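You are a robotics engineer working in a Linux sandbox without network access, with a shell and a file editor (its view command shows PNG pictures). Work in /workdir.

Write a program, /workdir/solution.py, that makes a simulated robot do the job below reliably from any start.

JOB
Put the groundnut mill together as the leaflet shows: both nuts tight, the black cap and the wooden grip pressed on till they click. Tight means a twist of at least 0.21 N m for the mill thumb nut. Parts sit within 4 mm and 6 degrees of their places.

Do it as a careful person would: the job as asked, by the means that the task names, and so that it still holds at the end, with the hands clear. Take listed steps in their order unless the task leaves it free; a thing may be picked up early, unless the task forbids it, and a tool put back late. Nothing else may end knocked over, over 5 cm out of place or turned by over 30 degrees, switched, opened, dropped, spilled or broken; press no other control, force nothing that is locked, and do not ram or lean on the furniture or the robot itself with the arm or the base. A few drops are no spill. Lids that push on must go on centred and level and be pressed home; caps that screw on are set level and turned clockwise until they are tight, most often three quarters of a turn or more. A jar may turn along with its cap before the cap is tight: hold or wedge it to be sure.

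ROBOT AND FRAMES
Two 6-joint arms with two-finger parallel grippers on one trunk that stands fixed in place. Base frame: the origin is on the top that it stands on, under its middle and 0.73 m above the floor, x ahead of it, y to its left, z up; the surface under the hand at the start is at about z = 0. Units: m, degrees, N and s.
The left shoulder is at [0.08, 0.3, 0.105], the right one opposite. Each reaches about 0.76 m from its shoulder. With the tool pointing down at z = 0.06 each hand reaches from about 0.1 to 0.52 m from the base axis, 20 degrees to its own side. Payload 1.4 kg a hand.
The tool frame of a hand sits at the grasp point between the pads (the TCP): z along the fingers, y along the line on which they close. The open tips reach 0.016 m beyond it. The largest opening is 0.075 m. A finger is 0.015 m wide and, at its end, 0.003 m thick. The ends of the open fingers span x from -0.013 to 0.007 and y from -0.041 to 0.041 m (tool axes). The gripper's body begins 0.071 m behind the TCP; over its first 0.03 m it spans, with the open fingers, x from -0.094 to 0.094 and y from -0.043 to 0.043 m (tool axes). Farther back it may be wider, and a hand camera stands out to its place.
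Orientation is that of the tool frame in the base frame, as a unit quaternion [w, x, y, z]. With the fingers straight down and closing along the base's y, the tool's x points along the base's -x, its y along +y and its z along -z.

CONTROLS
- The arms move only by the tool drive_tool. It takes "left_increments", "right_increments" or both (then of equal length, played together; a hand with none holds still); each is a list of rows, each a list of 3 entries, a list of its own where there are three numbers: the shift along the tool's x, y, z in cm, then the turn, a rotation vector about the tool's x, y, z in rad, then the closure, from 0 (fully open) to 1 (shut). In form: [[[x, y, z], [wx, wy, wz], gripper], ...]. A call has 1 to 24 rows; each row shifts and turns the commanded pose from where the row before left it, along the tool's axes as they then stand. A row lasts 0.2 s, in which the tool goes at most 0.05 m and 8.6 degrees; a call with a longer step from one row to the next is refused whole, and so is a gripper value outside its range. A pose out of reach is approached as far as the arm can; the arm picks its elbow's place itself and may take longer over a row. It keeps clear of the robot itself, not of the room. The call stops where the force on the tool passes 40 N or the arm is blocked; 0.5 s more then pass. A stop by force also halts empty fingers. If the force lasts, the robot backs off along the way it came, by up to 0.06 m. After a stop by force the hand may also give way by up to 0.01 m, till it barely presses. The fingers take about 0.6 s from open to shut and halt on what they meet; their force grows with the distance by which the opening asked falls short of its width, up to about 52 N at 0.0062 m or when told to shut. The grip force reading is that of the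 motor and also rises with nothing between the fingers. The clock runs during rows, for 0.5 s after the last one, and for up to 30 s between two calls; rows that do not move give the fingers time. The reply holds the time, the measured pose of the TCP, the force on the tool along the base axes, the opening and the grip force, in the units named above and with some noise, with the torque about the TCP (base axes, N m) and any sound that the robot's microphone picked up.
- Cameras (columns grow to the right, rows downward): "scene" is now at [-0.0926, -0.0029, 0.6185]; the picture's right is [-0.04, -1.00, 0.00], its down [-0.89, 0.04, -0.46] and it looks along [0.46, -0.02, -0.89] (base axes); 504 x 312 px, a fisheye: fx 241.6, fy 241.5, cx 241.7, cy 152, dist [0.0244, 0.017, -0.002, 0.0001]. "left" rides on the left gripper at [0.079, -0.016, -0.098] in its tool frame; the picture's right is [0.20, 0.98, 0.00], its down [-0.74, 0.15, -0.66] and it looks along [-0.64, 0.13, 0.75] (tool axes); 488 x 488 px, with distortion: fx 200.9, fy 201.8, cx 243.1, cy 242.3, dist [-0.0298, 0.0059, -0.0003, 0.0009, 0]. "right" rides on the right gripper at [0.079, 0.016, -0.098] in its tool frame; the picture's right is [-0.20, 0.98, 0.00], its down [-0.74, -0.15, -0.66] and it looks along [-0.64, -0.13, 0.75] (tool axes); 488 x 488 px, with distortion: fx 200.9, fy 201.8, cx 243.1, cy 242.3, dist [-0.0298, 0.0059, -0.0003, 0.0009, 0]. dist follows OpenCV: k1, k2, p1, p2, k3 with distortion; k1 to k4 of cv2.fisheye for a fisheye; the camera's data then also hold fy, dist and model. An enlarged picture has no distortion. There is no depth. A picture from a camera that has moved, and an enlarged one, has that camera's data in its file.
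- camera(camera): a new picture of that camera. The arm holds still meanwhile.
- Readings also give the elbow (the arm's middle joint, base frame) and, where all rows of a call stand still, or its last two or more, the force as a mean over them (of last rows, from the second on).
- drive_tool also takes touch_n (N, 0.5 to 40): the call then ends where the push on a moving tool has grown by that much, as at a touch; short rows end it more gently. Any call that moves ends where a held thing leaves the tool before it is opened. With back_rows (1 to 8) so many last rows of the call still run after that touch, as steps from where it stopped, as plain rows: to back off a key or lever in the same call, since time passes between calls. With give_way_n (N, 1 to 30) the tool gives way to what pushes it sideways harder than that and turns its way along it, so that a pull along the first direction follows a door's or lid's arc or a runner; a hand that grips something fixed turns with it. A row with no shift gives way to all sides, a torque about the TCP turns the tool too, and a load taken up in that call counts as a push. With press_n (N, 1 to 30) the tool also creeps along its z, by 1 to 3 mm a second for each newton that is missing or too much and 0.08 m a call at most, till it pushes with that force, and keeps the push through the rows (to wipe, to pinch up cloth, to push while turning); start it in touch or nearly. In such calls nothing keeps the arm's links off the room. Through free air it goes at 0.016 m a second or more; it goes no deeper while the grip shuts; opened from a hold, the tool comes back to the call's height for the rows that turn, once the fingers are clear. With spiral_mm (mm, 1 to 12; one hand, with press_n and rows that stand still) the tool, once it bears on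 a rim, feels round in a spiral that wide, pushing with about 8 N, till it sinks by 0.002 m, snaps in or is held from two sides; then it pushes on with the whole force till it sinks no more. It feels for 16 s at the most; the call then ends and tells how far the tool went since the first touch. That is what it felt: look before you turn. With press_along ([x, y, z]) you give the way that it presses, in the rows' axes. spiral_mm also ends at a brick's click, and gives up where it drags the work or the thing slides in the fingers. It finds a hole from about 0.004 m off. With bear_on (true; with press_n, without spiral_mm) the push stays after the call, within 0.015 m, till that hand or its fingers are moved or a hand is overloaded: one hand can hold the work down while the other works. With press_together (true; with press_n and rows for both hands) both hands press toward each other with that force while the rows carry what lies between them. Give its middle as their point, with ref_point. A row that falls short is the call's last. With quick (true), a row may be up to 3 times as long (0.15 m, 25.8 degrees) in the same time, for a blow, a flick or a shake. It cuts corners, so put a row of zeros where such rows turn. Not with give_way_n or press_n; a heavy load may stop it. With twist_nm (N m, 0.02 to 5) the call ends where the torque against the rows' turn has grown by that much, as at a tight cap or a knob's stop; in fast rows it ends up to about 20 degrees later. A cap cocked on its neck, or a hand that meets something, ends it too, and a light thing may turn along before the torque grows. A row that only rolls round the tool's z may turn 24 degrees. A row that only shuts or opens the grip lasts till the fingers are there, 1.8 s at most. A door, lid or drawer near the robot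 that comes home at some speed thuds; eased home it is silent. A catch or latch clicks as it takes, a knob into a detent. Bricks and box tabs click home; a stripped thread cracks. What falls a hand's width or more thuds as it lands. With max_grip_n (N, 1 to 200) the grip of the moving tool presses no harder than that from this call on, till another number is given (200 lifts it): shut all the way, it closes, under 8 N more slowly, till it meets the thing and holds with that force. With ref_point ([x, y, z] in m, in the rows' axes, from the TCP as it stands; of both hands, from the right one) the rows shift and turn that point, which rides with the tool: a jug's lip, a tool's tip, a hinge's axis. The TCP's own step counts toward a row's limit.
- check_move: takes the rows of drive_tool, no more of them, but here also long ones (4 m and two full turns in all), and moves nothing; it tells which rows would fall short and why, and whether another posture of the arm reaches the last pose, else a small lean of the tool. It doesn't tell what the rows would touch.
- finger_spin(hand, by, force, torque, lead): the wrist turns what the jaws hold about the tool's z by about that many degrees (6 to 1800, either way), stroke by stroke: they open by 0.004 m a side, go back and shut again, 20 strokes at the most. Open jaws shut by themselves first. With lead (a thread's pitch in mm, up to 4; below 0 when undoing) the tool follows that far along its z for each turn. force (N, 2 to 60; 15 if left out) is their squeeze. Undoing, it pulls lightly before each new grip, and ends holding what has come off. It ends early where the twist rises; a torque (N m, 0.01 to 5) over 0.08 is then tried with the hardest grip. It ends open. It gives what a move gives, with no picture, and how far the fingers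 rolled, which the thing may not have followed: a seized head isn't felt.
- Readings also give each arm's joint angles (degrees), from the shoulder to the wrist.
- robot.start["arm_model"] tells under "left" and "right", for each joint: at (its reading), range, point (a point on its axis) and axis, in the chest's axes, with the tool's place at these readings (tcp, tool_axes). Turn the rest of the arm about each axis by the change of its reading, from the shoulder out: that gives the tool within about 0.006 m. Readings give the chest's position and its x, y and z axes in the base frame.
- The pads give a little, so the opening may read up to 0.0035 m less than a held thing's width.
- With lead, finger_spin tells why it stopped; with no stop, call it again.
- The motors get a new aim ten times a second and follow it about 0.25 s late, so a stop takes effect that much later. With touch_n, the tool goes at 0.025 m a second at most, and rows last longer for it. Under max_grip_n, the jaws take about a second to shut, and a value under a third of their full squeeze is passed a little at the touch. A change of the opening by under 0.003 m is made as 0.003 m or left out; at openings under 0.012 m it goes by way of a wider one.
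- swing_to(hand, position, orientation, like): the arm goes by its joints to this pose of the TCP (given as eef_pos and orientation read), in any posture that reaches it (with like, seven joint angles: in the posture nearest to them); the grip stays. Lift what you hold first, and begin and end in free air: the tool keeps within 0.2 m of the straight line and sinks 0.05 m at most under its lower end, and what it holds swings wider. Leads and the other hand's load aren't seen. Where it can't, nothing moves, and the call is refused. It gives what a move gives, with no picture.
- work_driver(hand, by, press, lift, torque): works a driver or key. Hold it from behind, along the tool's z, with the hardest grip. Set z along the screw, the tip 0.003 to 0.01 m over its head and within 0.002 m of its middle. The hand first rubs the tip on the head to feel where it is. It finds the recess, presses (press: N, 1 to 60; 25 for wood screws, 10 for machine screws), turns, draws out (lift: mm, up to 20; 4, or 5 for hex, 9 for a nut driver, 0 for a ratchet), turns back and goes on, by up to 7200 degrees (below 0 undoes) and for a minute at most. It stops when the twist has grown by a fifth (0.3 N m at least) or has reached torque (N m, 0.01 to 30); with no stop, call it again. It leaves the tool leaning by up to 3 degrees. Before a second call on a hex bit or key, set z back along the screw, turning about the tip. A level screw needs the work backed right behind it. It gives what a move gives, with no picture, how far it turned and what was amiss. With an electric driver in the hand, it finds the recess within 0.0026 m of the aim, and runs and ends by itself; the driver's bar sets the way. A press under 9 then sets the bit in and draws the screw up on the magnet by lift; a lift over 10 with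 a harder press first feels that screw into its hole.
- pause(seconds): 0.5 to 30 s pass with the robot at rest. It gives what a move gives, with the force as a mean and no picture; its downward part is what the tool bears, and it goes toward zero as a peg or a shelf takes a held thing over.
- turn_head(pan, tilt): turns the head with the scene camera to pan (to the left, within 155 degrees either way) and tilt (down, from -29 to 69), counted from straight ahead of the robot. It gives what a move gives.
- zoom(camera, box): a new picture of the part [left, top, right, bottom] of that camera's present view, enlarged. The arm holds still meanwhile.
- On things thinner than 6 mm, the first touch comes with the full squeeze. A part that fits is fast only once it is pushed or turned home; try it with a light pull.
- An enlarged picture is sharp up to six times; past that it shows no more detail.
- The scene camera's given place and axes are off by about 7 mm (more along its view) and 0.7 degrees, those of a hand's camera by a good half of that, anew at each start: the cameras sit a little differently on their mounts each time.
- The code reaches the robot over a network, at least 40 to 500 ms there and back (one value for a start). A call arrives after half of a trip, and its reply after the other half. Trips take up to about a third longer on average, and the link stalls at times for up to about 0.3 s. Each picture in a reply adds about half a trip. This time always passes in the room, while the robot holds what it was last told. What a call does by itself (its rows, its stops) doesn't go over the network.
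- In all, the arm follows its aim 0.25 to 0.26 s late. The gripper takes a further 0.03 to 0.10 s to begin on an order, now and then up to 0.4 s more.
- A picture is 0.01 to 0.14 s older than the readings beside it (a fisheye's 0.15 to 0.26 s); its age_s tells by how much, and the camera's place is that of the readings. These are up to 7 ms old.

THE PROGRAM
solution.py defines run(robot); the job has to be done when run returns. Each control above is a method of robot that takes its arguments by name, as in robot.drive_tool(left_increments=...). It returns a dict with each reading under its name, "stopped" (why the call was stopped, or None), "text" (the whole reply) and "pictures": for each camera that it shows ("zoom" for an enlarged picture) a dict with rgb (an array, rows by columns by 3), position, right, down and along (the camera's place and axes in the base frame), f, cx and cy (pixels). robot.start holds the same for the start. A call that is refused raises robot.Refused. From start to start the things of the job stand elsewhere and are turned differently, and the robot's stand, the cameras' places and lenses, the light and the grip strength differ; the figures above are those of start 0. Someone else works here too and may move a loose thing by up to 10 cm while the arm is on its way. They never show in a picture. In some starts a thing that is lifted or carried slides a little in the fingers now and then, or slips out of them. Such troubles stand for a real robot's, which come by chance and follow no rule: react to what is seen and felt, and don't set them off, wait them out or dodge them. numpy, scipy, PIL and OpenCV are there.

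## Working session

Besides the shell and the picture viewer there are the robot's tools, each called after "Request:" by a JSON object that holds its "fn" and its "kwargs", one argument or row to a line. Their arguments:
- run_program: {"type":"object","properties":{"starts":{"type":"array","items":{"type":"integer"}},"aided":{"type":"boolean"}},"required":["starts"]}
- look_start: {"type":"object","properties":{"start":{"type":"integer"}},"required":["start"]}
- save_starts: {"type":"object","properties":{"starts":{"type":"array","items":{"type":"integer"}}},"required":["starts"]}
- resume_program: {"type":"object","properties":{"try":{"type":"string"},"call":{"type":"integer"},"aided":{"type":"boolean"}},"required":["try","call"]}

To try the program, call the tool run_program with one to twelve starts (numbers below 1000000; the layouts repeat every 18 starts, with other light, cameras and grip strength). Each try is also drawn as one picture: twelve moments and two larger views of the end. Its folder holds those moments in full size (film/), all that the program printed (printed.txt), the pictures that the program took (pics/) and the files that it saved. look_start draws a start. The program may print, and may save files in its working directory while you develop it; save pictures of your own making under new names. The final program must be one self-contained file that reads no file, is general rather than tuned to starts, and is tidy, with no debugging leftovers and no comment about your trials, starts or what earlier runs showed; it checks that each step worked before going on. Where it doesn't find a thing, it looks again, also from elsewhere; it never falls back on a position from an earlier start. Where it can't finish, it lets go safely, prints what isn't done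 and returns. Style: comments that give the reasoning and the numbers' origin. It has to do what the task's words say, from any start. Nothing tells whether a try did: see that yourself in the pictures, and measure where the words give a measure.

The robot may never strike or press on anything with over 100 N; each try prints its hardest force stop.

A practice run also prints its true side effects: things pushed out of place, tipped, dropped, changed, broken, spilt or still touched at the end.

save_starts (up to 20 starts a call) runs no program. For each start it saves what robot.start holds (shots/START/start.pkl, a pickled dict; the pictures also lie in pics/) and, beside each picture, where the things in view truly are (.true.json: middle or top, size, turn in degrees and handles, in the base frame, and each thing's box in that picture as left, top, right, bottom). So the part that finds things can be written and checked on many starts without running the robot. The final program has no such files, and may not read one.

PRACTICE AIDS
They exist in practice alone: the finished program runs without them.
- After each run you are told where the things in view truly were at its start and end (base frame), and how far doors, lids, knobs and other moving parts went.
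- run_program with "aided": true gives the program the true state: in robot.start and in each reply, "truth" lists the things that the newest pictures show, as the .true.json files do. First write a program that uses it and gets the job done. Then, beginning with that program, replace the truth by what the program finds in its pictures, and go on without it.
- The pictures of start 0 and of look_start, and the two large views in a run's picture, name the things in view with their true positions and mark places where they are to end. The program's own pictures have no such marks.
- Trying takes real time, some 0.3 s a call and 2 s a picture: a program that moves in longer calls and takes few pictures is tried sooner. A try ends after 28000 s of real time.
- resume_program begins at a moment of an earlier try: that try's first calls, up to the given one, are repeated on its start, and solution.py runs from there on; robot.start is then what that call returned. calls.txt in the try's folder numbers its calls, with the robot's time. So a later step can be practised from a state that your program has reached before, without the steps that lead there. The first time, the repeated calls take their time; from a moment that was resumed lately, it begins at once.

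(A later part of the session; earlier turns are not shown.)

```bash
cd /workdir/runs/057_start142; ls | grep -v "^f[0-9]" | head -30; sed -n 800,812p calls.txt | cut -c1-250; grep -n -i "heard\|snap\|pop" calls.txt | head; cd /workdir/dev; W=200 ./lg 057_start142 795 945 "get_bearings|see_hold|travel|   sag" | head -150
```

```text
calls.txt
film
film.png
head0014.pkl
head0067.pkl
head0070.pkl
head0074.pkl
head0077.pkl
head0080.pkl
head0108.pkl
head0111.pkl
head0139.pkl
head0142.pkl
head0196.pkl
head0201.pkl
head0204.pkl
head0278.pkl
head0282.pkl
head0286.pkl
head0292.pkl
head0295.pkl
head0336.pkl
head0339.pkl
head0467.pkl
head0470.pkl
head0473.pkl
head0575.pkl
head0580.pkl
head0584.pkl
head0587.pkl
800 1836.1 s drive_tool
801 1837.3 s drive_tool
802 1838.5 s drive_tool
803 1838.7 s zoom
804 1839.7 s zoom
805 1843.8 s zoom
806 1847.8 s zoom
807 1851.5 s zoom
808 1858.5 s drive_tool
809 1858.8 s zoom
810 1859.8 s zoom
811 1864.2 s zoom
812 1868.8 s zoom
[798] learn left [ 0.98 0.45 0.15 -0.79 -0.93 -4.4 ] [-3.58 -4.21 -1.15] [-0.13 -0.53 0.59]
[799] second_eye stand sup 0.14 d [-0.23 0.56 0.07] r [-0.01 0.01 -0.02]
[799] see_peg crank sup 0.54 d [-1.72 -1. 0.15] r [ 0.21 -0.35 -0.15]
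[799] see_peg crank sup 0.54 d [-1.72 -1.02 0.15] r [ 0.21 -0.36 -0.16]
[799] see_peg crank sup 0.54 d [-1.75 -0.98 0.19] r [ 0.24 -0.31 -0.13]
[799] PEG [-3.27 -2.54 -4.49] TRUE [405, 270, 124] yaw 28 tilt 1
[799] OBS grip [ -1.93 -94.75 231.95] lean [ 0.11 -0.58] yaw 20.1 TRUE [397, 173, 256] yaw -161 tilt 1
[800] drive l 2 [391.9 172.7 248.5] F [-3 1 -3] M [-0.01 -0.02 0.04] o 23.8 g 53 
[801] drive l 2 [392.1 170.7 248.8] F [-2 2 -1] M [-0.02 -0.04 -0.01] o 23.8 g 53 
[802] drive l 2 [392.3 171.4 249.1] F [ 0 0 -2] M [-0.04 -0.04 -0.04] o 23.8 g 53 
[806] learn left [ 0.98 0.46 0.16 -0.79 -0.93 -4.4 ] [-3.43 -4.3 -1.61] [-0.09 -0.56 0.6 ]
[807] second_eye stand sup 0.16 d [ 0.61 0.41 -0.14] r [ 0. 0.01 -0.03]
[807] see_peg crank sup 0.55 d [-1.66 -0.97 0.08] r [ 0.19 -0.32 -0.12]
[807] see_peg crank sup 0.55 d [-1.67 -0.97 0.08] r [ 0.19 -0.31 -0.12]
[807] see_peg crank sup 0.55 d [-1.66 -0.97 0.07] r [ 0.19 -0.32 -0.11]
[807] PEG [-3.13 -2.48 -4.53] TRUE [405, 270, 124] yaw 28 tilt 1
[807] OBS grip [ -0.61 -94.56 233.76] lean [-0.01 -0.44] yaw 20.2 TRUE [399, 173, 258] yaw -161 tilt 2
[808] drive l 4 [392.8 170.7 242.3] F [0 0 4] M [0.01 0.01 0.05] o 23.8 g 53 heard: pop
[812] learn left [ 0.9 0.42 0.19 -0.88 -0.9 -4.47] [-6.41 -3.52 -0.08] [ 0.57 -0.96 0.26]
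[813] second_eye stand sup 0.14 d [ 0.48 -0.15 0.08] r [ 0.02 0.01 -0.01]
[813] see_peg crank sup 0.56 d [-1.71 -0.48 0.82] r [ 2.2 -0.34 -0.08]
[813] see_peg crank sup 0.56 d [-1.71 -0.52 0.82] r [ 2.21 -0.33 -0.11]
[813] see_peg crank sup 0.57 d [-1.7 -0.51 0.82] r [ 2.21 -0.33 -0.11]
[813] PEG [-3.15 -3.24 -7.19] TRUE [405, 270, 124] yaw 29 tilt 1
[813] OBS grip [ -2.66 -94.54 230.89] lean [-0.4 -0.36] yaw 19.8 TRUE [400, 173, 252] yaw -160 tilt 2
[814] drive l 3 [391.8 171.6 248.9] F [-3 3 -3] M [-0.01 -0.03 0.02] o 23.8 g 53 
[818] learn left [ 0.89 0.42 0.21 -0.9 -0.9 -4.47] [-7.06 -3.84 -1.22] [ 0.75 -0.9 0.37]
[819] second_eye stand sup 0.16 d [ 0.42 0.45 -0.02] r [-0.01 0. -0.02]
[819] see_peg crank sup 0.58 d [-1.85 -0.9 0.78] r [ 1.42 -0.86 -0.38]
[819] see_peg crank sup 0.58 d [-1.86 -0.89 0.77] r [ 1.4 -0.81 -0.37]
[819] see_peg crank sup 0.58 d [-1.86 -0.88 0.76] r [ 1.36 -0.74 -0.35]
[819] PEG [-3.97 -3.09 -5.85] TRUE [405, 270, 124] yaw 29 tilt 1
[819] OBS grip [ -3.5 -93.94 235.49] lean [-0.62 -0. ] yaw 19.6 TRUE [399, 174, 259] yaw -160 tilt 2
[820] drive l 2 [397.9 170.4 243.7] F [-2 2 0] M [-0.01 -0.02 0.04] o 23.8 g 53 
[821] drive l 2 [395.9 171.2 247.9] F [-3 4 -2] M [ 0.03 0.08 -0.06] o 23.8 g 53 
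[822] drive l 2 [396.7 171.2 249.7] F [-3 4 -3] M [ 0.02 0.03 -0.03] o 23.8 g 53 
[823] drive l 2 [396.9 171.7 249.3] F [ 1 -1 3] M [ 0.03 0.08 -0.02] o 23.8 g 53 
[827] learn left [ 0.88 0.38 0.16 -0.89 -0.89 -4.48] [-7.56 -4.97 -0.19] [ 1.11 -0.9 0.25]
[828] second_eye stand sup 0.16 d [-0.65 0.5 -0.13] r [ 0.02 0.02 -0.03]
[828] see_peg crank sup 0.58 d [-1.84 -0.82 0.78] r [ 1.28 -0.66 -0.18]
[828] see_peg crank sup 0.59 d [-1.84 -0.84 0.79] r [ 1.3 -0.69 -0.19]
[828] see_peg crank sup 0.58 d [-1.84 -0.83 0.79] r [ 1.29 -0.69 -0.19]
[828] PEG [-3.65 -3.02 -5.69] TRUE [405, 270, 124] yaw 29 tilt 1
[828] OBS grip [ 0.81 -94.96 235.45] lean [ 0.07 -0.17] yaw 20.2 TRUE [404, 174, 258] yaw -160 tilt 2
[829] drive l 2 [398.6 172.7 247.7] F [-4 2 -3] M [ 0.01 0.01 -0.02] o 23.6 g 52 
[830] drive l 2 [398.5 172.8 247.6] F [ 2 -2 2] M [ 0.03 0.02 -0.03] o 23.6 g 54 
[831] drive l 2 [398.1 172.1 247.7] F [-1 2 0] M [ 0.04 0.02 -0.05] o 23.6 g 53 
[832] drive l 2 [398.1 172.3 247.6] F [ 0 -1 1] M [ 0.01 0.06 -0.06] o 23.6 g 53 
[836] learn left [ 0.88 0.38 0.15 -0.88 -0.89 -4.48] [-7.12 -4.7 0.08] [ 1.01 -0.85 0.27]
[837] second_eye stand sup 0.16 d [ 0.88 -0.02 -0.15] r [ 0.04 0.01 -0. ]
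[837] see_peg crank sup 0.59 d [-1.87 -0.78 0.83] r [ 1.4 -0.53 -0.17]
[837] see_peg crank sup 0.59 d [-1.88 -0.78 0.83] r [ 1.4 -0.5 -0.17]
[837] see_peg crank sup 0.60 d [-1.87 -0.84 0.83] r [ 1.41 -0.5 -0.21]
[837] PEG [-3.6 -3.09 -5.84] TRUE [405, 270, 124] yaw 29 tilt 1
[837] OBS grip [ 2.15 -94.12 233.89] lean [ 0.49 -0.35] yaw 20.6 TRUE [405, 174, 256] yaw -159 tilt 2
[838] drive l 4 [398.1 172.4 238.6] F [1 0 1] M [-0.01 0. 0. ] o 23.6 g 53 
[842] learn left [ 0.9 0.42 0.15 -0.84 -0.91 -4.46] [-5.74 -4.1 -0.42] [ 0.5 -1.13 0.25]
[843] second_eye stand sup 0.13 d [-0.19 0.21 0.07] r [ 0.01 0.01 -0.02]
[843] see_peg crank sup 0.58 d [-1.34 -0.28 0.37] r [ 1.4 -0.31 -0.01]
[843] see_peg crank sup 0.58 d [-1.34 -0.28 0.37] r [ 1.4 -0.3 -0.01]
[843] see_peg crank sup 0.58 d [-1.34 -0.28 0.37] r [ 1.4 -0.31 -0. ]
[843] PEG [-2.61 -2.55 -6.27] TRUE [405, 270, 124] yaw 29 tilt 1
[843] OBS grip [ 2.13 -93.35 224.96] lean [ 1.22 -1.53] yaw 21.1 TRUE [405, 174, 246] yaw -159 tilt 3
[844] drive l 5 {'touch_n': 12} [395.7 172.5 221.6] F [ 0 -2 6] M [0.34 0.04 0.09] o 23.6 g 53 
[846] learn left [ 0.9 0.38 0.12 -0.84 -0.91 -4.45] [-6.73 -3.95 -0.44] [ 0.35 -1.05 0.5 ]
[846] OBS grip [ -2.88 -95.65 202.47] lean [-0.13 -0.89] yaw 20.2 TRUE [403, 176, 231] yaw -160 tilt 2
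[846] LOWERED True -4.0
[847] drive l 1 [396.3 169.8 219.7] F [0 0 0] M [-0.01 -0.07 0.03] o 41.6 g 0 
[848] drive l 5 [395.3 171.2 251.4] F [ 0 1 -4] M [-0.1 -0.1 0.07] o 41.6 g 0 
[849] drive l 24 [333.3 280.4 258.4] F [ 3 -2 2] M [ 0. -0.07 0.02] o 41.6 g 0 
[850] drive l 1 [332.4 279.9 258.4] F [-1 -1 -5] M [ 0.03 -0.09 0.03] o 41.6 g 0 
[851] learn left [ 0.89 0.37 0.12 -0.84 -0.91 -4.45] [-6.19 -2.73 1.25] [-0.04 -0.09 0.15]
[852] see_handle peg sup 0.68 d [ 1.3 0.16 -0.01] r [ 1.14 -0.51 -0.91]
[852] see_handle peg sup 0.67 d [ 2.64 0.71 -0.26] r [ 1.45 -0.66 -1.7 ]
[852] see_handle peg sup 0.68 d [ 3.06 0.7 -0.35] r [ 1.35 -0.8 4.03]
[852] see_handle peg sup 0.67 d [ 2.33 0.72 -0.19] r [ 1.52 -0.55 -7.51]
[852] HANDLE [-50.44 -96.28 79.05] [ 0.93 3.9 -2.74] [404, 223, 208] yaw -91 tilt 4
[853] drive l 4 [340.6 279.1 257.1] F [2 0 1] M [-0.01 0.07 0.05] o 41.6 g 0 
[854] learn left [ 0.9 0.38 0.11 -0.83 -0.9 -4.46] [-7.09 -3.56 0.48] [-0.41 -0.37 -0.21]
[854] RISE grip 0.1 sup 0.85 TRUE [402, 174, 228] yaw -155 tilt 4
[855] drive l 4 [340.3 279.8 257.8] F [-2 -1 -3] M [ 0.03 -0.04 0.09] o 41.6 g 0 
[856] learn left [ 0.9 0.38 0.11 -0.84 -0.91 -4.45] [-6.91 -4.12 0.76] [-0.39 -0.39 -0.14]
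[857] see_handle peg sup 0.69 d [-0.06 -0.11 0.12] r [ 0.17 -0.26 0.43]
[857] see_handle peg sup 0.68 d [2.15 0.71 0.03] r [ 1.64 -0.89 -0.85]
[857] see_handle peg sup 0.68 d [ 2.43 0.72 -0.04] r [ 1.53 -1.02 4.94]
[857] see_handle peg sup 0.67 d [1.72 0.73 0.16] r [ 1.74 -0.72 -6.59]
[857] HANDLE [-43.9 -94.65 77.22] [ 1.17 4.08 -2.3 ] [404, 223, 208] yaw -91 tilt 4
[858] drive l 19 [298.8 303.8 530.7] F [ 0 -3 -1] M [0.06 0.11 0.07] o 41.6 g 0 
[859] drive r 24 [435.2 79.5 241.6] F [0 0 3] M [-0.06 0.13 -0.05] o 47.1 g 0 
[860] drive r 5 [399.9 106.1 209.4] F [ 1 -1 3] M [-0.06 0.13 -0.07] o 47.1 g 0 
[861] drive r 1 [399.5 106.3 209.4] F [0 0 3] M [-0.08 0.15 -0.02] o 75.0 g 0 
[862] learn right [ 0.13 -0.03 0.3 -1.26 0.48 -2.36] [-1.03 -6.58 -2.52] [ 0.2 -0.28 -0.1 ]
[863] see_handle peg sup 0.56 d [-3.18 1.32 0.54] r [0.51 0.73 1.15]
[863] see_handle peg sup 0.56 d [0.28 1.79 0.03] r [ 1.96 -0.35 -0.59]
[863] see_handle peg sup 0.56 d [0.29 1.83 0.04] r [ 1.94 -0.45 5.39]
[863] see_handle peg sup 0.27 d [ 0.88 -2.66 0.21] r [ 2.12 0.22 -3.55]
[863] HANDLE [ 6.36 -2.63 72.9 ] [ 0.39 4.58 -1.18] [404, 223, 208] yaw -91 tilt 4
[864] drive r 4 [404.1 128.2 212.2] F [-5 -6 0] M [ 0.1 -0.12 0.07] o 75.0 g 0 
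[865] drive r 2 [405.5 129.1 212.5] F [-5 -5 1] M [ 0.04 -0.11 0.04] o 75.0 g 0 
[866] drive r 2 [404.8 129.7 212.4] F [-3 -4 0] M [ 0.04 -0.14 0.03] o 75.0 g 0 
[867] drive r 2 [404.7 129.7 212.3] F [ 0 -2 0] M [ 0.07 -0.09 0.05] o 75.0 g 0 
[868] learn right [ 0.11 -0.01 0.36 -1.29 0.54 -2.41] [-1.44 -6.18 -3.66] [ 0.19 -0.36 -0.14]
[869] see_handle peg sup 0.58 d [-0.32 -0.08 -0.49] r [-0.23 -0.06 0.01]
[869] see_handle peg sup 0.59 d [-0.08 1.63 -0.7 ] r [ 1.58 -0.5 0.01]
[869] see_handle peg sup 0.59 d [-0.05 1.65 -0.65] r [ 1.58 -0.57 5.98]
[869] see_handle peg sup 0.24 d [ 0.64 -0.62 1.4 ] r [ 2.74 -1.54 0.4 ]
[869] HANDLE [ 1.37 -1.58 49.14] [ 0.51 4.18 -1.1 ] [404, 223, 208] yaw -91 tilt 4
[870] drive r 3 [405.1 140.6 216.7] F [-4 -5 0] M [0.07 0. 0.09] o 75.0 g 0 
[871] drive r 2 [405.2 141.3 216.1] F [-4 -5 2] M [ 0.06 -0.01 0.07] o 75.0 g 0 
[872] learn right [ 0.1 0.01 0.4 -1.3 0.51 -2.45] [-2.08 -5.48 -3.1 ] [ 0.15 -0.29 -0.16]
[873] see_handle peg sup 0.58 d [-0.12 0.91 0.45] r [ 0.39 0.25 -0.23]
[873] see_handle peg sup 0.58 d [-0.19 2.47 -0.27] r [ 1.95 -0.26 -0.01]
[873] see_handle peg sup 0.28 d [ 2.16 -6.72 0.19] r [2.36 0.3 1.97]
[873] see_handle peg sup 0.58 d [-0.2 2.45 -0.27] r [ 1.96 -0.17 -5.99]
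[873] HANDLE [ 1.79 1.7 37.42] [ 0.28 4.55 -1.32] [404, 223, 208] yaw -91 tilt 4
[874] drive r 3 [405.9 141.6 213.4] F [-3 -3 0] M [0.01 0.02 0.08] o 75.0 g 0 
[875] learn right [ 0.14 0.01 0.42 -1.34 0.51 -2.4 ] [-1.97 -5.68 -3.55] [ 0.24 -0.31 -0.13]
[876] see_handle peg sup 0.56 d [ 0.1 -0.23 0.3 ] r [ 0.21 0.11 -0. ]
[876] see_handle peg sup 0.56 d [-0.07 2.12 -0.02] r [ 2.12 -0.18 0.23]
[876] see_handle peg sup 0.56 d [-0.05 2.12 -0.02] r [ 2.11 -0.28 6.22]
[876] see_handle peg sup 0.56 d [-0.08 2.09 -0.01] r [ 2.13 -0.07 -5.74]
[876] HANDLE [ 1.34 -1.46 37.01] [ 0.17 4.75 -1.32] [404, 223, 208] yaw -91 tilt 4
[877] drive r 3 [406.1 141.7 213.6] F [-5 -4 0] M [ 0.05 -0.01 0.09] o 75.0 g 0 
[878] learn right [ 0.15 0.01 0.43 -1.38 0.53 -2.38] [-1.84 -6.08 -3.61] [ 0.27 -0.36 -0.12]
[879] see_handle peg sup 0.56 d [-0.04 -0.47 0.04] r [-0.01 -0.02 0.05]
[879] see_handle peg sup 0.56 d [-0.12 1.65 0.02] r [ 2.11 -0.21 0.2 ]
[879] see_handle peg sup 0.26 d [ 1.45 -4.91 0.29] r [2.23 1.11 1.59]
[879] see_handle peg sup 0.56 d [-0.13 1.62 0.01] r [ 2.12 -0.11 -5.78]
[879] HANDLE [ 1.26 -1.26 36.77] [ 0.18 4.75 -1.27] [404, 223, 208] yaw -91 tilt 4
[880] drive r 3 [407. 140.9 214.5] F [-2 -3 -2] M [ 0.07 -0.03 0.09] o 75.0 g 0 
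[881] learn right [ 0.18 0.06 0.49 -1.35 0.51 -2.37] [-2.22 -5.31 -3.92] [ 0.25 -0.35 -0.13]
[882] see_handle peg sup 0.56 d [-0.05 0.04 -0.05] r [ 0.02 -0.02 -0.05]
[882] see_handle peg sup 0.56 d [-0.17 1.69 -0.08] r [ 2.11 -0.24 0.12]
[882] see_handle peg sup 0.27 d [ 1.67 -5.56 0.18] r [2.17 0.79 1.55]
[882] see_handle peg sup 0.56 d [-0.19 1.67 -0.08] r [ 2.12 -0.14 -5.86]
[882] HANDLE [ 1.16 -0.87 36.56] [ 0.21 4.77 -1.32] [404, 223, 208] yaw -91 tilt 4
[883] drive r 3 [406.5 151.3 216.1] F [-4 -5 0] M [0.01 0. 0.06] o 75.0 g 0 
[884] learn right [ 0.1 -0.02 0.42 -1.39 0.51 -2.44] [-2.19 -6.03 -3.3 ] [ 0.22 -0.29 -0.14]
[885] see_handle peg sup 0.55 d [-0.01 -0.17 0.18] r [0.03 0.01 0.02]
[885] see_handle peg sup 0.55 d [-0.18 1.53 0.11] r [ 2.14 -0.24 0.22]
[885] see_handle peg sup 0.30 d [ 2.03 -6.38 0.29] r [2.22 0.39 1.51]
[885] see_handle peg sup 0.56 d [-0.19 1.49 0.11] r [ 2.15 -0.15 -5.75]
[885] HANDLE [ 0.62 0.69 27.13] [ 0.26 4.74 -1.25] [404, 223, 208] yaw -91 tilt 4
[886] drive r 3 [407.7 160.3 217.9] F [-6 -6 1] M [0.05 0.03 0.01] o 75.0 g 0 
[887] learn right [ 0.08 -0.02 0.44 -1.43 0.45 -2.45] [-2.7 -5.86 -3.75] [ 0.31 -0.19 -0.14]
[888] see_handle peg sup 0.51 d [-0.24 -0.13 -0.03] r [-0.18 0.67 0.08]
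[888] see_handle peg sup 0.52 d [-0.41 1.28 -0.03] r [1.88 0.36 0.29]
[888] see_handle peg sup 0.52 d [-0.4 1.31 -0.02] r [1.91 0.28 6.27]
[888] see_handle peg sup 0.52 d [-0.42 1.25 -0.03] r [ 1.87 0.46 -5.68]
[888] HANDLE [ 0.31 1.04 17.63] [-0.38 4.49 -1.2 ] [404, 223, 208] yaw -91 tilt 4
```

```bash
cd /workdir/dev; W=170 ./lg 057_start142 893 942 "get_bearings|see_hold|travel|   sag|learn|see_handle" | head -90; W=170 ./lg 057_start142 660 681 "get_bearings|see_hold|travel|   sag|learn|see_handle"; grep -l "heard: pop" /workdir/runs/*/log.txt
```

```text
[894] HANDLE [0.73 0.88 9.39] [-0.14 4.76 -0.76] [404, 223, 208] yaw -91 tilt 4
[895] drive r 2 [409.6 167.2 217.9] F [-4 -4 2] M [0.01 0.03 0.03] o 75.0 g 0 
[896] drive r 1 [409.7 167.2 217.2] F [-1 -1 0] M [-0.01 0.11 0.01] o 70.7 g 52 heard: snap
[897] drive r 1 [410.1 167.1 217.5] F [-4 -4 0] M [ 0. -0.02 -0.03] o 75.0 g 0 
[898] drive r 2 [409.9 167.5 216.5] F [-4 -3 2] M [-0.04 0. 0.01] o 75.0 g 0 
[899] drive r 7 [407.8 122.8 208.7] F [ 5 5 -2] M [ 0. 0.01 -0.01] o 75.0 g 0 
[900] drive r 24 [371.4 125.3 225.6] F [-5 -6 -4] M [ 0.07 -0.08 0.06] o 75.0 g 0 
[901] drive r 13 [276.3 57.6 266.1] F [-4 -8 -7] M [ 0.09 -0.03 0.07] o 75.0 g 0 
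[903] HANDLE [-114.81 -48.43 130.56] [ 0.02 4.2 -0.42] [404, 223, 208] yaw -91 tilt 4
[903] === TAKE cap left merit 0.58 at [404.31 267.94 214.5 ] head 30 tilt 39 -> head 30 tilt 39 pt [ 0. 0. 11.] twist 0 skew 0 SEAT
[904] drive r 21 [ 297.4 -298.3 536.2] F [1 2 3] M [ 0.06 0.13 -0.06] o 75.0 g 0 
[905] drive l 19 [403.6 266.1 268.5] F [-5 4 -5] M [-0.04 -0.07 -0.11] o 41.6 g 0 
[907] sight cap sup 0.70 d [ 1.02 -1.22 0.87] r [0.11 0.14 0. ]
[908] drive l 3 [404.1 267.9 249.3] F [ 5 -2 4] M [-0.12 0.09 -0.01] o 41.6 g 0 
[909] drive l 2 [402.8 267.4 249.4] F [ 6 -2 4] M [-0.03 0.08 0. ] o 41.6 g 0 
[911] sight cap sup 0.72 d [ 0.14 -1.45 1.57] r [0.17 0.09 0. ]
[912] drive l 4 {'touch_n': 25} [401.5 268.6 226. ] F [1 0 0] M [-0.05 0. 0.02] o 41.6 g 0 
[914] sight cap sup 0.61 d [ 0.11 -1.48 1.54] r [ 0.16 0.1 -0.03]
[915] drive l 2 [401.7 269. 224.5] F [ 2 -1 1] M [0.01 0.07 0.03] o 41.6 g 0 
[916] drive l 1 [401.7 267.4 224.3] F [-2 1 -1] M [-0.03 0.02 -0.03] o 21.1 g 53 
[917] OBS cap [ -0.19 -1.35 205.92] lean [ 0.33 -0.51] yaw 30.0 TRUE [405, 269, 216] yaw -17 tilt 1
[918] drive l 2 {'touch_n': 12} [401.8 269.5 224.3] F [ 3 -2 0] M [0.1 0.07 0.05] o 21.1 g 53 
[919] OBS cap [ -0.16 -0.89 205.89] lean [ 0.48 -0.27] yaw 29.3 TRUE [405, 269, 216] yaw -18 tilt 0
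[919] LOWERED True -0.6
[920] drive l 3 [402. 269.4 223.3] F [ 3 -2 8] M [0.01 0. 0.1 ] o 21.1 g 53 
[921] drive l 3 [401.8 268.9 221.9] F [-4 0 11] M [-0.08 0.02 0.06] o 21.1 g 52 
[922] drive l 3 [401.6 268.9 219. ] F [-2 -1 17] M [-0.11 0.03 0.04] o 21.1 g 53 
[923] drive l 3 [401. 269. 215.7] F [-3 0 19] M [-0.09 -0.1 0. ] o 21.1 g 53 
[924] drive l 3 [400.3 268.9 214.1] F [ 1 -2 32] M [-0.19 0.07 0.05] o 21.1 g 53 
[925] drive l 3 [401.2 268.9 212.7] F [-8 0 31] M [-0.3 -0.28 -0.02] o 21.1 g 52 
[926] drive l 3 [403.6 270. 221.9] F [-7 0 14] M [-0.25 0.11 0.02] o 21.1 g 53 3 (left hand): the force on the tool passed its limit at 42 N (the readings are from after 
[927] drive l 5 [403.8 269.9 222.4] F [-7 0 7] M [-0.19 -0.18 0.04] o 21.1 g 53 
[928] OBS cap [ 1.42 0.04 205.61] lean [ 1.22 -0.62] yaw 29.0 TRUE [407, 270, 216] yaw -19 tilt 1
[929] drive l 3 [403.4 269.3 217.2] F [-1 -1 20] M [-0.15 0.13 0.11] o 21.1 g 53 
[930] drive l 3 [401.7 269.3 213. ] F [-2 -1 38] M [-0.41 -0.18 0.05] o 21.1 g 53 
[931] drive l 3 [404.3 270. 219.6] F [-4 0 10] M [-0.07 -0.07 0.01] o 21.1 g 53 3 (left hand): the force on the tool passed its limit at 49 N (the readings are from after
[932] drive l 5 [404.3 269.9 222.3] F [-6 1 3] M [-0.06 -0.27 -0.02] o 21.1 g 53 
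[933] OBS cap [ 1.63 0.2 205.86] lean [ 1.25 -0.88] yaw 28.6 TRUE [407, 270, 216] yaw -19 tilt 1
[934] drive l 3 [402.4 269.8 214.8] F [-6 -1 22] M [-0.02 -0.39 0.02] o 21.1 g 53 
[935] drive l 3 [404.3 269.7 220.5] F [-5 0 12] M [-0.14 -0.05 -0.04] o 21.1 g 53 3 (left hand): the force on the tool passed its limit at 50 N (the readings are from aft
[936] drive l 5 [404. 269.9 222.3] F [-3 -1 9] M [ 0. -0.13 -0.01] o 21.1 g 53 
[937] OBS cap [ 1.85 0.41 205.78] lean [ 0.66 -1.1 ] yaw 28.6 TRUE [407, 270, 216] yaw -19 tilt 1
[938] drive l 1 [401. 267.9 217.4] F [-1 -1 1] M [ 0.07 -0.09 -0.02] o 40.1 g 0 
[939] drive l 4 [400.7 267.1 236.7] F [-3 2 -3] M [ 0.01 -0.1 -0.02] o 40.1 g 0 
[940] drive l 10 [339. 282.2 256.8] F [ 3 -1 0] M [-0.01 -0.08 0.04] o 40.1 g 0 
[942] HANDLE [-46.93 -97.45 74.22] [-0.14 3.52 -2.33] [404, 223, 208] yaw -92 tilt 4
[942] === TAKE cap left merit 0.60 at [404.31 267.94 214.5 ] head 10 tilt 34 -> head 10 tilt 34 pt [ 0. 0. 11.] twist 0 skew 0 SEAT
[660] drive l 2 [403.4 275.8 233.2] F [2 1 1] M [-0.12 0.09 0.01] o 21.1 g 54 
[661] drive l 2 [402.8 275.3 234.3] F [3 2 3] M [-0.11 0.04 0. ] o 21.1 g 53 
[663] second_eye stand sup 0.63 d [ 0.17 0.1 -0.49] r [ 0.06 0.05 -0.06]
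[663] see_lean peg sup 0.48 d [-0.01 0.01 0.04] r [ 0.36 -0.34 0. ]
[663] see_lean peg sup 0.47 d [-0.01 0.01 0.05] r [ 0.35 -0.32 -0. ]
[663] see_lean peg sup 0.30 d [0.03 0.03 0.04] r [-0.82 1.51 0. ]
[663] see_lean peg sup 0.48 d [-0.01 0.01 0.04] r [ 0.35 -0.33 0. ]
[663] see_lean peg sup 0.47 d [-0.01 0.01 0.05] r [ 0.37 -0.35 -0. ]
[663] PEG [-1.03 -1.06 0.04] TRUE [404, 270, 124] yaw -38 tilt 0
[663] OBS cap [ -1.17 2.22 220.57] lean [-0.23 -1.09] yaw -39.9 TRUE [402, 272, 230] yaw -84 tilt 2
[664] drive l 2 [402.7 272.9 233.6] F [3 1 3] M [0.09 0.06 0. ] o 21.1 g 53 
[665] drive l 2 [402.8 273.6 233.6] F [0 0 1] M [0.07 0.05 0.02] o 21.1 g 53 
[667] second_eye stand sup 0.64 d [ 0.1 0.08 -0.48] r [ 0.06 0.05 -0.07]
[667] see_lean peg sup 0.45 d [-0.01 0. 0.08] r [ 0.41 -0.38 -0. ]
[667] see_lean peg sup 0.45 d [-0.01 0. 0.08] r [ 0.41 -0.38 0. ]
[667] see_lean peg sup 0.29 d [ 0.01 -0.01 0.05] r [-0.15 1.16 -0. ]
[667] see_lean peg sup 0.45 d [-0.01 0. 0.08] r [ 0.41 -0.38 -0. ]
[667] see_lean peg sup 0.45 d [-0.01 0. 0.08] r [ 0.41 -0.38 -0. ]
[667] PEG [-1.15 -1.24 0.07] TRUE [404, 270, 124] yaw -38 tilt 0
[667] OBS cap [ -1.37 -1.03 220.23] lean [-0.29 0.34] yaw -40.3 TRUE [402, 269, 230] yaw -84 tilt 3
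[668] drive l 4 [404.5 273.7 224.4] F [ 0 -1 3] M [ 0.05 -0.01 -0.02] o 21.1 g 52 
[670] second_eye stand sup 0.64 d [ 0.12 0.09 -0.48] r [ 0.06 0.05 -0.06]
[670] see_lean peg sup 0.35 d [-0. 0. 0.] r [ 1.03 -0.76 -0. ]
[670] see_lean peg sup 0.35 d [-0. 0. -0.] r [ 1.03 -0.76 0. ]
[670] see_lean peg sup 0.40 d [-0. -0.01 -0. ] r [ 0.14 -0.11 -0. ]
[670] see_lean peg sup 0.40 d [-0. -0. -0.] r [ 0.13 -0.1 -0. ]
[670] see_lean peg sup 0.35 d [-0. 0. -0.] r [ 1.03 -0.76 0. ]
[670] PEG [-0.31 -0.4 -0. ] TRUE [404, 270, 124] yaw -38 tilt 0
[670] OBS cap [ -0.83 -2.01 211.03] lean [1.11 0.78] yaw -40.2 TRUE [404, 269, 221] yaw -84 tilt 3
[671] drive l 2 {'touch_n': 12} [404.9 274.7 220.4] F [4 1 4] M [-0.07 0.09 -0.04] o 21.1 g 53 
[672] OBS cap [ -0.55 -1.06 206.79] lean [-0.02 0.82] yaw -40.1 TRUE [404, 270, 217] yaw -84 tilt 3
[672] LOWERED True 0.3
[673] drive l 3 [405.9 274.3 218.7] F [ 1 2 10] M [ 0.02 0.09 -0.04] o 21.1 g 53 
[674] drive l 3 [406.7 274.9 217.3] F [-5 1 13] M [-0.01 -0.02 0.03] o 21.1 g 52 
[675] drive l 3 [406.3 275.5 213.2] F [-2 -1 16] M [-0.08 -0.11 0.01] o 21.1 g 53 
[676] drive l 3 [404.6 276.1 209.7] F [ 0 0 24] M [ 0.06 -0.01 0.01] o 21.1 g 53 heard: snap
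[677] drive l 5 [406.1 275.8 219.4] F [ 2 0 -2] M [ 0. -0.06 -0.07] o 21.1 g 53 
[678] drive l 1 [406.2 276.1 219.9] F [ 1 0 -2] M [-0.05 -0.03 -0.06] o 40.1 g 0 
[679] drive l 4 [402.9 275.4 239.9] F [-5 -1 -5] M [-0.06 -0.1 -0.06] o 40.1 g 0 
[680] drive l 15 [339.5 283.7 255.7] F [4 0 2] M [-0.01 -0.08 -0.07] o 40.1 g 0 
[681] RISE cap -0.4 sup 0.65 TRUE [404, 269, 216] yaw -85 tilt 1
[681] #### saved 12 cpu 211
/workdir/runs/029_start0/log.txt
/workdir/runs/038_start29/log.txt
/workdir/runs/038_start31/log.txt
/workdir/runs/042_start53/log.txt
/workdir/runs/046_start60/log.txt
/workdir/runs/046_start68/log.txt
/workdir/runs/050_start58/log.txt
/workdir/runs/050_start73/log.txt
/workdir/runs/057_start142/log.txt
```

```bash
cd /workdir/runs; for r in 042_start53 046_start60 046_start68 050_start58 050_start73 038_start29 038_start31; do echo == $r; grep "heard\|=== TAKE cap\|=== TAKE grip\|OBS cap" $r/log.txt | sed 's/  */ /g' | cut -c1-150 | tail -12; done
```

```text
== 042_start53
[692] OBS cap [ -1.03 3.21 221.11] lean [-0.61 -0.08] yaw -0.3 TRUE [405, 72, 231] yaw -129 tilt 0
[697] OBS cap [ 0.52 0.87 220.53] lean [ 0.58 -0.01] yaw 0.7 TRUE [406, 70, 231] yaw -128 tilt 1
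[700] OBS cap [ 0.2 0.9 210.67] lean [ 1.68 -1.32] yaw 0.9 TRUE [406, 70, 220] yaw -128 tilt 2
[702] OBS cap [ 1.73 -2.34 206.42] lean [0.46 0.41] yaw 0.1 TRUE [408, 69, 217] yaw -129 tilt 1
[705] drive l 3 [404.1 70.3 218.9] F [-3 1 22] M [0.12 0.08 0.06] o 20.8 g 52 heard: snap
[746] === TAKE grip right merit 0.73 at [ 247.87 -150.74 13.38] head -8 tilt 13 -> head -20 tilt 74 pt [ 0. 0. 20.] twist 0 skew 0 SEAT
[778] drive r 4 [411.7 -30.2 248.9] F [-1 0 3] M [ 0.03 -0.04 0.01] o 26.6 g 51 heard: pop
[940] drive r 1 [435.2 -29.3 211.6] F [-5 -3 0] M [ 0.02 -0.07 -0.03] o 70.5 g 52 heard: snap
[955] === TAKE cap left merit 0.41 at [409.88 74.29 214.5 ] head -10 tilt 39 -> head -10 tilt 39 pt [ 0. 0. 11.] twist 0 skew 0 SEAT
[972] OBS cap [ 1.62 -2.13 206.95] lean [-0.06 -0.17] yaw -9.5 TRUE [407, 69, 217] yaw -164 tilt 1
[974] OBS cap [ 0.49 -2.52 207.02] lean [ 0.15 -0.12] yaw -9.6 TRUE [406, 69, 217] yaw -164 tilt 2
[979] drive l 3 [402.6 72.4 210.2] F [-1 -1 26] M [ 0.2 -0.19 0.1 ] o 20.6 g 51 heard: snap
== 046_start60
[674] OBS cap [ -0. 0.33 220.67] lean [-0.36 0.51] yaw 39.8 TRUE [405, 71, 231] yaw -156 tilt 2
[677] OBS cap [ -3.64 3.47 216.63] lean [-0.29 0.78] yaw 39.9 TRUE [403, 71, 227] yaw -156 tilt 2
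[680] OBS cap [ -1.05 1.86 221.92] lean [-0.53 0.2 ] yaw 40.0 TRUE [404, 73, 232] yaw -156 tilt 2
[686] OBS cap [ 0.93 1.4 223.13] lean [-0.59 0.19] yaw 40.0 TRUE [404, 72, 233] yaw -156 tilt 2
[692] OBS cap [ 0.69 -0.7 217.73] lean [-0.47 0.78] yaw 39.9 TRUE [404, 70, 228] yaw -156 tilt 2
[695] OBS cap [ -0.64 -1.18 212.32] lean [0.05 1.44] yaw 39.8 TRUE [404, 70, 222] yaw -156 tilt 3
[697] OBS cap [ -0.53 1.93 206.22] lean [ 0.85 -0.06] yaw 39.7 TRUE [404, 72, 217] yaw -157 tilt 1
[700] drive r 3 [403.9 62.9 211. ] F [-4 -4 16] M [ 0.11 -0.16 0.05] o 20.9 g 58 heard: snap
[727] === TAKE grip right merit 0.75 at [109.44 -98.94 13.57] head 78 tilt 5 -> head 40 tilt 82 pt [ 0. 0. 20.] twist 0 skew 0 SEAT
[808] drive r 1 [408.5 -29.9 214.4] F [-1 -1 -3] M [-0.01 -0.09 0.02] o 70.6 g 58 heard: snap
[818] drive r 3 [412.9 -29.7 213.7] F [-8 -3 1] M [-0.09 0.12 0.09] o 70.6 g 58 heard: pop
[819] drive r 1 [412.6 -29.7 213.6] F [-5 -1 0] M [ 0. -0.01 -0.01] o 74.9 g 0 heard: snap
== 046_start68
[345] drive l 24 [421.1 159.1 199.1] F [ 0 0 -3] M [-0.05 -0.05 0.01] o 0.0 g 46 10 (left hand): the held thing left the tool heard: thud 
[826] === TAKE cap left merit 0.79 at [330.05 87.36 10. ] head -40 tilt 34 -> head 9 tilt 34 pt [ 0. 0. 11.] twist 0 skew 0 SEAT
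[839] OBS cap [ -1.56 3.89 233.19] lean [-0.24 -0.25] yaw 0.2 TRUE [401, 274, 243] yaw -43 tilt 1
[845] OBS cap [ 0.52 0.71 220.93] lean [0.16 0.49] yaw -0.8 TRUE [403, 271, 231] yaw -44 tilt 1
[848] OBS cap [ -0.44 0.32 212.21] lean [1.76 0.62] yaw -1.0 TRUE [403, 271, 222] yaw -44 tilt 1
[850] OBS cap [ -0.86 1.73 206.61] lean [ 0.06 -0.6 ] yaw -0.6 TRUE [403, 271, 217] yaw -44 tilt 1
[852] drive l 3 [402.3 270.4 219.4] F [-4 0 12] M [ 0. 0.08 -0.05] o 20.7 g 60 heard: snap
[901] === TAKE grip right merit 0.46 at [612.73 -69.29 13.54] head 63 tilt 47 -> head 30 tilt 43 pt [ 0. 0. 20.] twist 0 skew 18 [205.79 -23.98]
[923] === TAKE grip left merit 0.87 at [230. -10. 13.57] head 30 tilt 29 -> head -11 tilt 58 pt [ 0. 0. 20.] twist 0 skew 0 SEAT
[1003] drive r 1 [413.2 167.4 214.4] F [-2 -3 2] M [-0.04 0.11 0.03] o 70.3 g 60 heard: snap
[1012] drive r 3 [420.3 167.8 213.9] F [ -8 -10 2] M [-0.04 0.16 0.2 ] o 70.3 g 60 heard: pop
[1013] drive r 1 [419.5 167.8 214.6] F [-1 0 0] M [ 0. -0.02 0. ] o 75.1 g 0 heard: snap
== 050_start58
[598] OBS cap [ 0.21 1.04 219.7 ] lean [0.15 0.12] yaw -50.1 TRUE [354, 22, 230] yaw 3 tilt 1
[601] OBS cap [ 0.66 0.41 211.96] lean [ 1.15 -1.1 ] yaw -50.2 TRUE [354, 21, 222] yaw 3 tilt 1
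[603] OBS cap [ -1.31 1.69 206.7 ] lean [-0.27 -0.68] yaw -49.9 TRUE [353, 22, 217] yaw 3 tilt 1
[607] drive l 3 [346.4 10. 225.4] F [-1 1 23] M [ 0.26 0.21 -0.06] o 20.7 g 58 heard: snap
[643] === TAKE grip right merit 0.58 at [466.16 -71.64 13.58] head 42 tilt 29 -> head 160 tilt 58 pt [ 0. 0. 20.] twist 0 skew 0 SEAT
[668] === TAKE grip left merit -0.22 at [468.56 -75.32 13.56] head 72 tilt 21 -> head -0 tilt 74 pt [ 0. 0. 20.] twist 0 skew 32 SEAT
[727] drive l 4 [345. -87.4 271.8] F [-2 9 -6] M [-0.05 -0.07 0.06] o 27.0 g 58 heard: pop
[809] drive r 1 [362.1 -87.5 220.4] F [ 0 1 -1] M [-0.14 0.02 0. ] o 70.8 g 58 heard: snap
[860] === TAKE cap left merit 0.57 at [346. 18.7 214.5] head -50 tilt 34 -> head -50 tilt 34 pt [ 0. 0. 11.] twist 0 skew 0 SEAT
[878] OBS cap [ -0.66 0.63 206.95] lean [ 1.31 -1.6 ] yaw -50.0 TRUE [355, 19, 217] yaw 98 tilt 1
[880] OBS cap [ -0.24 0.47 206.97] lean [-0.68 -0.73] yaw -50.3 TRUE [355, 19, 217] yaw 97 tilt 2
[885] drive l 3 [343.6 11.4 223.2] F [-1 2 28] M [ 0.13 0.27 -0.01] o 20.9 g 58 heard: snap
== 050_start73
[644] === TAKE cap left merit 0.73 at [ 234.46 -289.86 10.01] head -80 tilt 43 -> head -40 tilt 43 pt [ 0. 0. 11.] twist 0 skew 0 SEAT
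[657] OBS cap [ -4.01 -4.53 234.95] lean [-1.19 0.78] yaw -50.8 TRUE [350, 17, 245] yaw 149 tilt 2
[661] OBS cap [ -0.49 2.51 220.84] lean [-0.18 0.1 ] yaw -50.0 TRUE [354, 22, 231] yaw 150 tilt 1
[667] OBS cap [ 1.65 0.67 219.3 ] lean [ 0.04 -0.03] yaw -50.4 TRUE [356, 20, 230] yaw 149 tilt 0
[670] OBS cap [ 1.19 0.47 220. ] lean [-0.06 0.07] yaw -50.4 TRUE [356, 20, 230] yaw 149 tilt 1
[673] OBS cap [ -0.2 -0.68 213.32] lean [ 0.69 -0.66] yaw -50.4 TRUE [355, 20, 223] yaw 149 tilt 0
[675] OBS cap [ -0.05 -1.6 206.24] lean [-0.03 -0.07] yaw -50.7 TRUE [354, 20, 217] yaw 149 tilt 1
[680] drive l 3 [346.5 21.3 218.7] F [-1 1 26] M [ 0.19 -0.16 0.06] o 20.9 g 55 heard: snap
[711] === TAKE grip right merit 0.78 at [ 362.23 -194.23 13.56] head -0 tilt 3 -> head -10 tilt 90 pt [ 0. 0. 20.] twist 0 skew 0 SEAT
[756] drive r 2 [348.5 -73.1 254.2] F [ 2 -1 3] M [-0.03 -0.01 0.05] o 23.7 g 55 heard: pop
[757] drive r 1 [348.9 -71.6 250.7] F [ 0 4 -1] M [ 0.03 -0.04 0.07] o 23.7 g 55 heard: snap
[816] drive r 1 [353.5 -88.1 219.7] F [-4 -2 0] M [-0.09 -0.06 -0.04] o 71.0 g 55 heard: snap
== 038_start29
[1060] === TAKE cap left merit 0.63 at [406.46 6.09 214.5 ] head -41 tilt 39 -> head -41 tilt 39 pt [ 0. 0. 11.] twist 0 skew 0 SEAT
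[1073] OBS cap [ 0.06 -1.59 205.47] lean [ 1.23 -1.07] yaw -40.6 TRUE [407, 18, 216] yaw -26 tilt 1
[1075] OBS cap [ -0.62 -0.43 205.38] lean [ 0.3 -0.37] yaw -40.5 TRUE [406, 19, 216] yaw -26 tilt 0
[1085] OBS cap [ 1.79 -2.33 205.16] lean [ 0.28 -0.51] yaw -40.7 TRUE [407, 18, 216] yaw -26 tilt 1
[1090] OBS cap [ 1.52 -2.39 205.17] lean [ 0.86 -0.86] yaw -40.6 TRUE [407, 18, 216] yaw -26 tilt 2
[1094] OBS cap [ 1.44 -2.48 205.16] lean [ 0.8 -0.49] yaw -40.6 TRUE [407, 18, 215] yaw -26 tilt 1
[1133] === TAKE cap left merit 0.65 at [406.46 6.09 214.5 ] head -41 tilt 39 -> head -41 tilt 39 pt [ 0. 0. 11.] twist 0 skew 0 SEAT
[1147] OBS cap [ 0.84 -1.91 205.22] lean [ 1.02 -1.13] yaw -40.5 TRUE [407, 18, 216] yaw -27 tilt 1
[1149] OBS cap [ -0.41 0.25 205.2 ] lean [ 0.65 -0.33] yaw -40.5 TRUE [406, 20, 216] yaw -27 tilt 0
[1159] OBS cap [ 2.28 -2.52 203.4 ] lean [-1.64 1.41] yaw -40.8 TRUE [408, 18, 216] yaw -26 tilt 1
[1165] OBS cap [ 1.82 -2.55 205.15] lean [ 0.86 -0.52] yaw -41.0 TRUE [407, 18, 216] yaw -26 tilt 1
[1170] OBS cap [ 1.82 -2.9 205.24] lean [ 0.83 -0.08] yaw -41.1 TRUE [407, 18, 216] yaw -26 tilt 1
== 038_start31
[597] OBS cap [ -0.17 -0.33 219.92] lean [-0.47 -0.05] yaw -51.2 TRUE [403, 120, 230] yaw -12 tilt 0
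[599] OBS cap [ -2.24 -1.23 216.55] lean [-0.38 -0.43] yaw -51.2 TRUE [402, 120, 227] yaw -12 tilt 1
[601] OBS cap [ -1.08 0.1 218.34] lean [-0.83 -0.03] yaw -51.2 TRUE [402, 120, 229] yaw -12 tilt 0
[605] OBS cap [ -1.34 -0.65 221.59] lean [ 1.18 -0.32] yaw -50.3 TRUE [402, 119, 232] yaw -11 tilt 1
[608] OBS cap [ 0.18 0.01 220.6 ] lean [-0.12 0.6 ] yaw -50.3 TRUE [403, 120, 231] yaw -11 tilt 0
[610] OBS cap [ 0.6 -0.82 212.85] lean [ 0.62 -0.28] yaw -50.2 TRUE [404, 120, 223] yaw -11 tilt 1
[612] OBS cap [ -0.51 0.15 206.26] lean [ 0.43 -1.32] yaw -51.3 TRUE [404, 120, 217] yaw -12 tilt 0
[615] drive l 3 [402.4 117.9 227.5] F [-3 1 20] M [0.15 0.21 0.08] o 20.7 g 53 heard: snap
[649] === TAKE grip left merit 0.73 at [265.7 -91.56 13.36] head -99 tilt 11 -> head -21 tilt 98 pt [ 0. 0. 20.] twist 0 skew 0 SEAT
[725] drive r 1 [432. 18.2 206.4] F [-4 -2 2] M [-0.13 0.07 -0.03] o 70.7 g 53 heard: snap
[728] drive r 3 [429.4 17.3 206.1] F [ 7 4 -1] M [ 0.11 0.15 -0.1 ] o 70.7 g 53 heard: pop
[729] drive r 1 [427. 17.5 204.5] F [2 1 1] M [-0.06 0.04 -0.02] o 75.1 g 0 heard: snap
```

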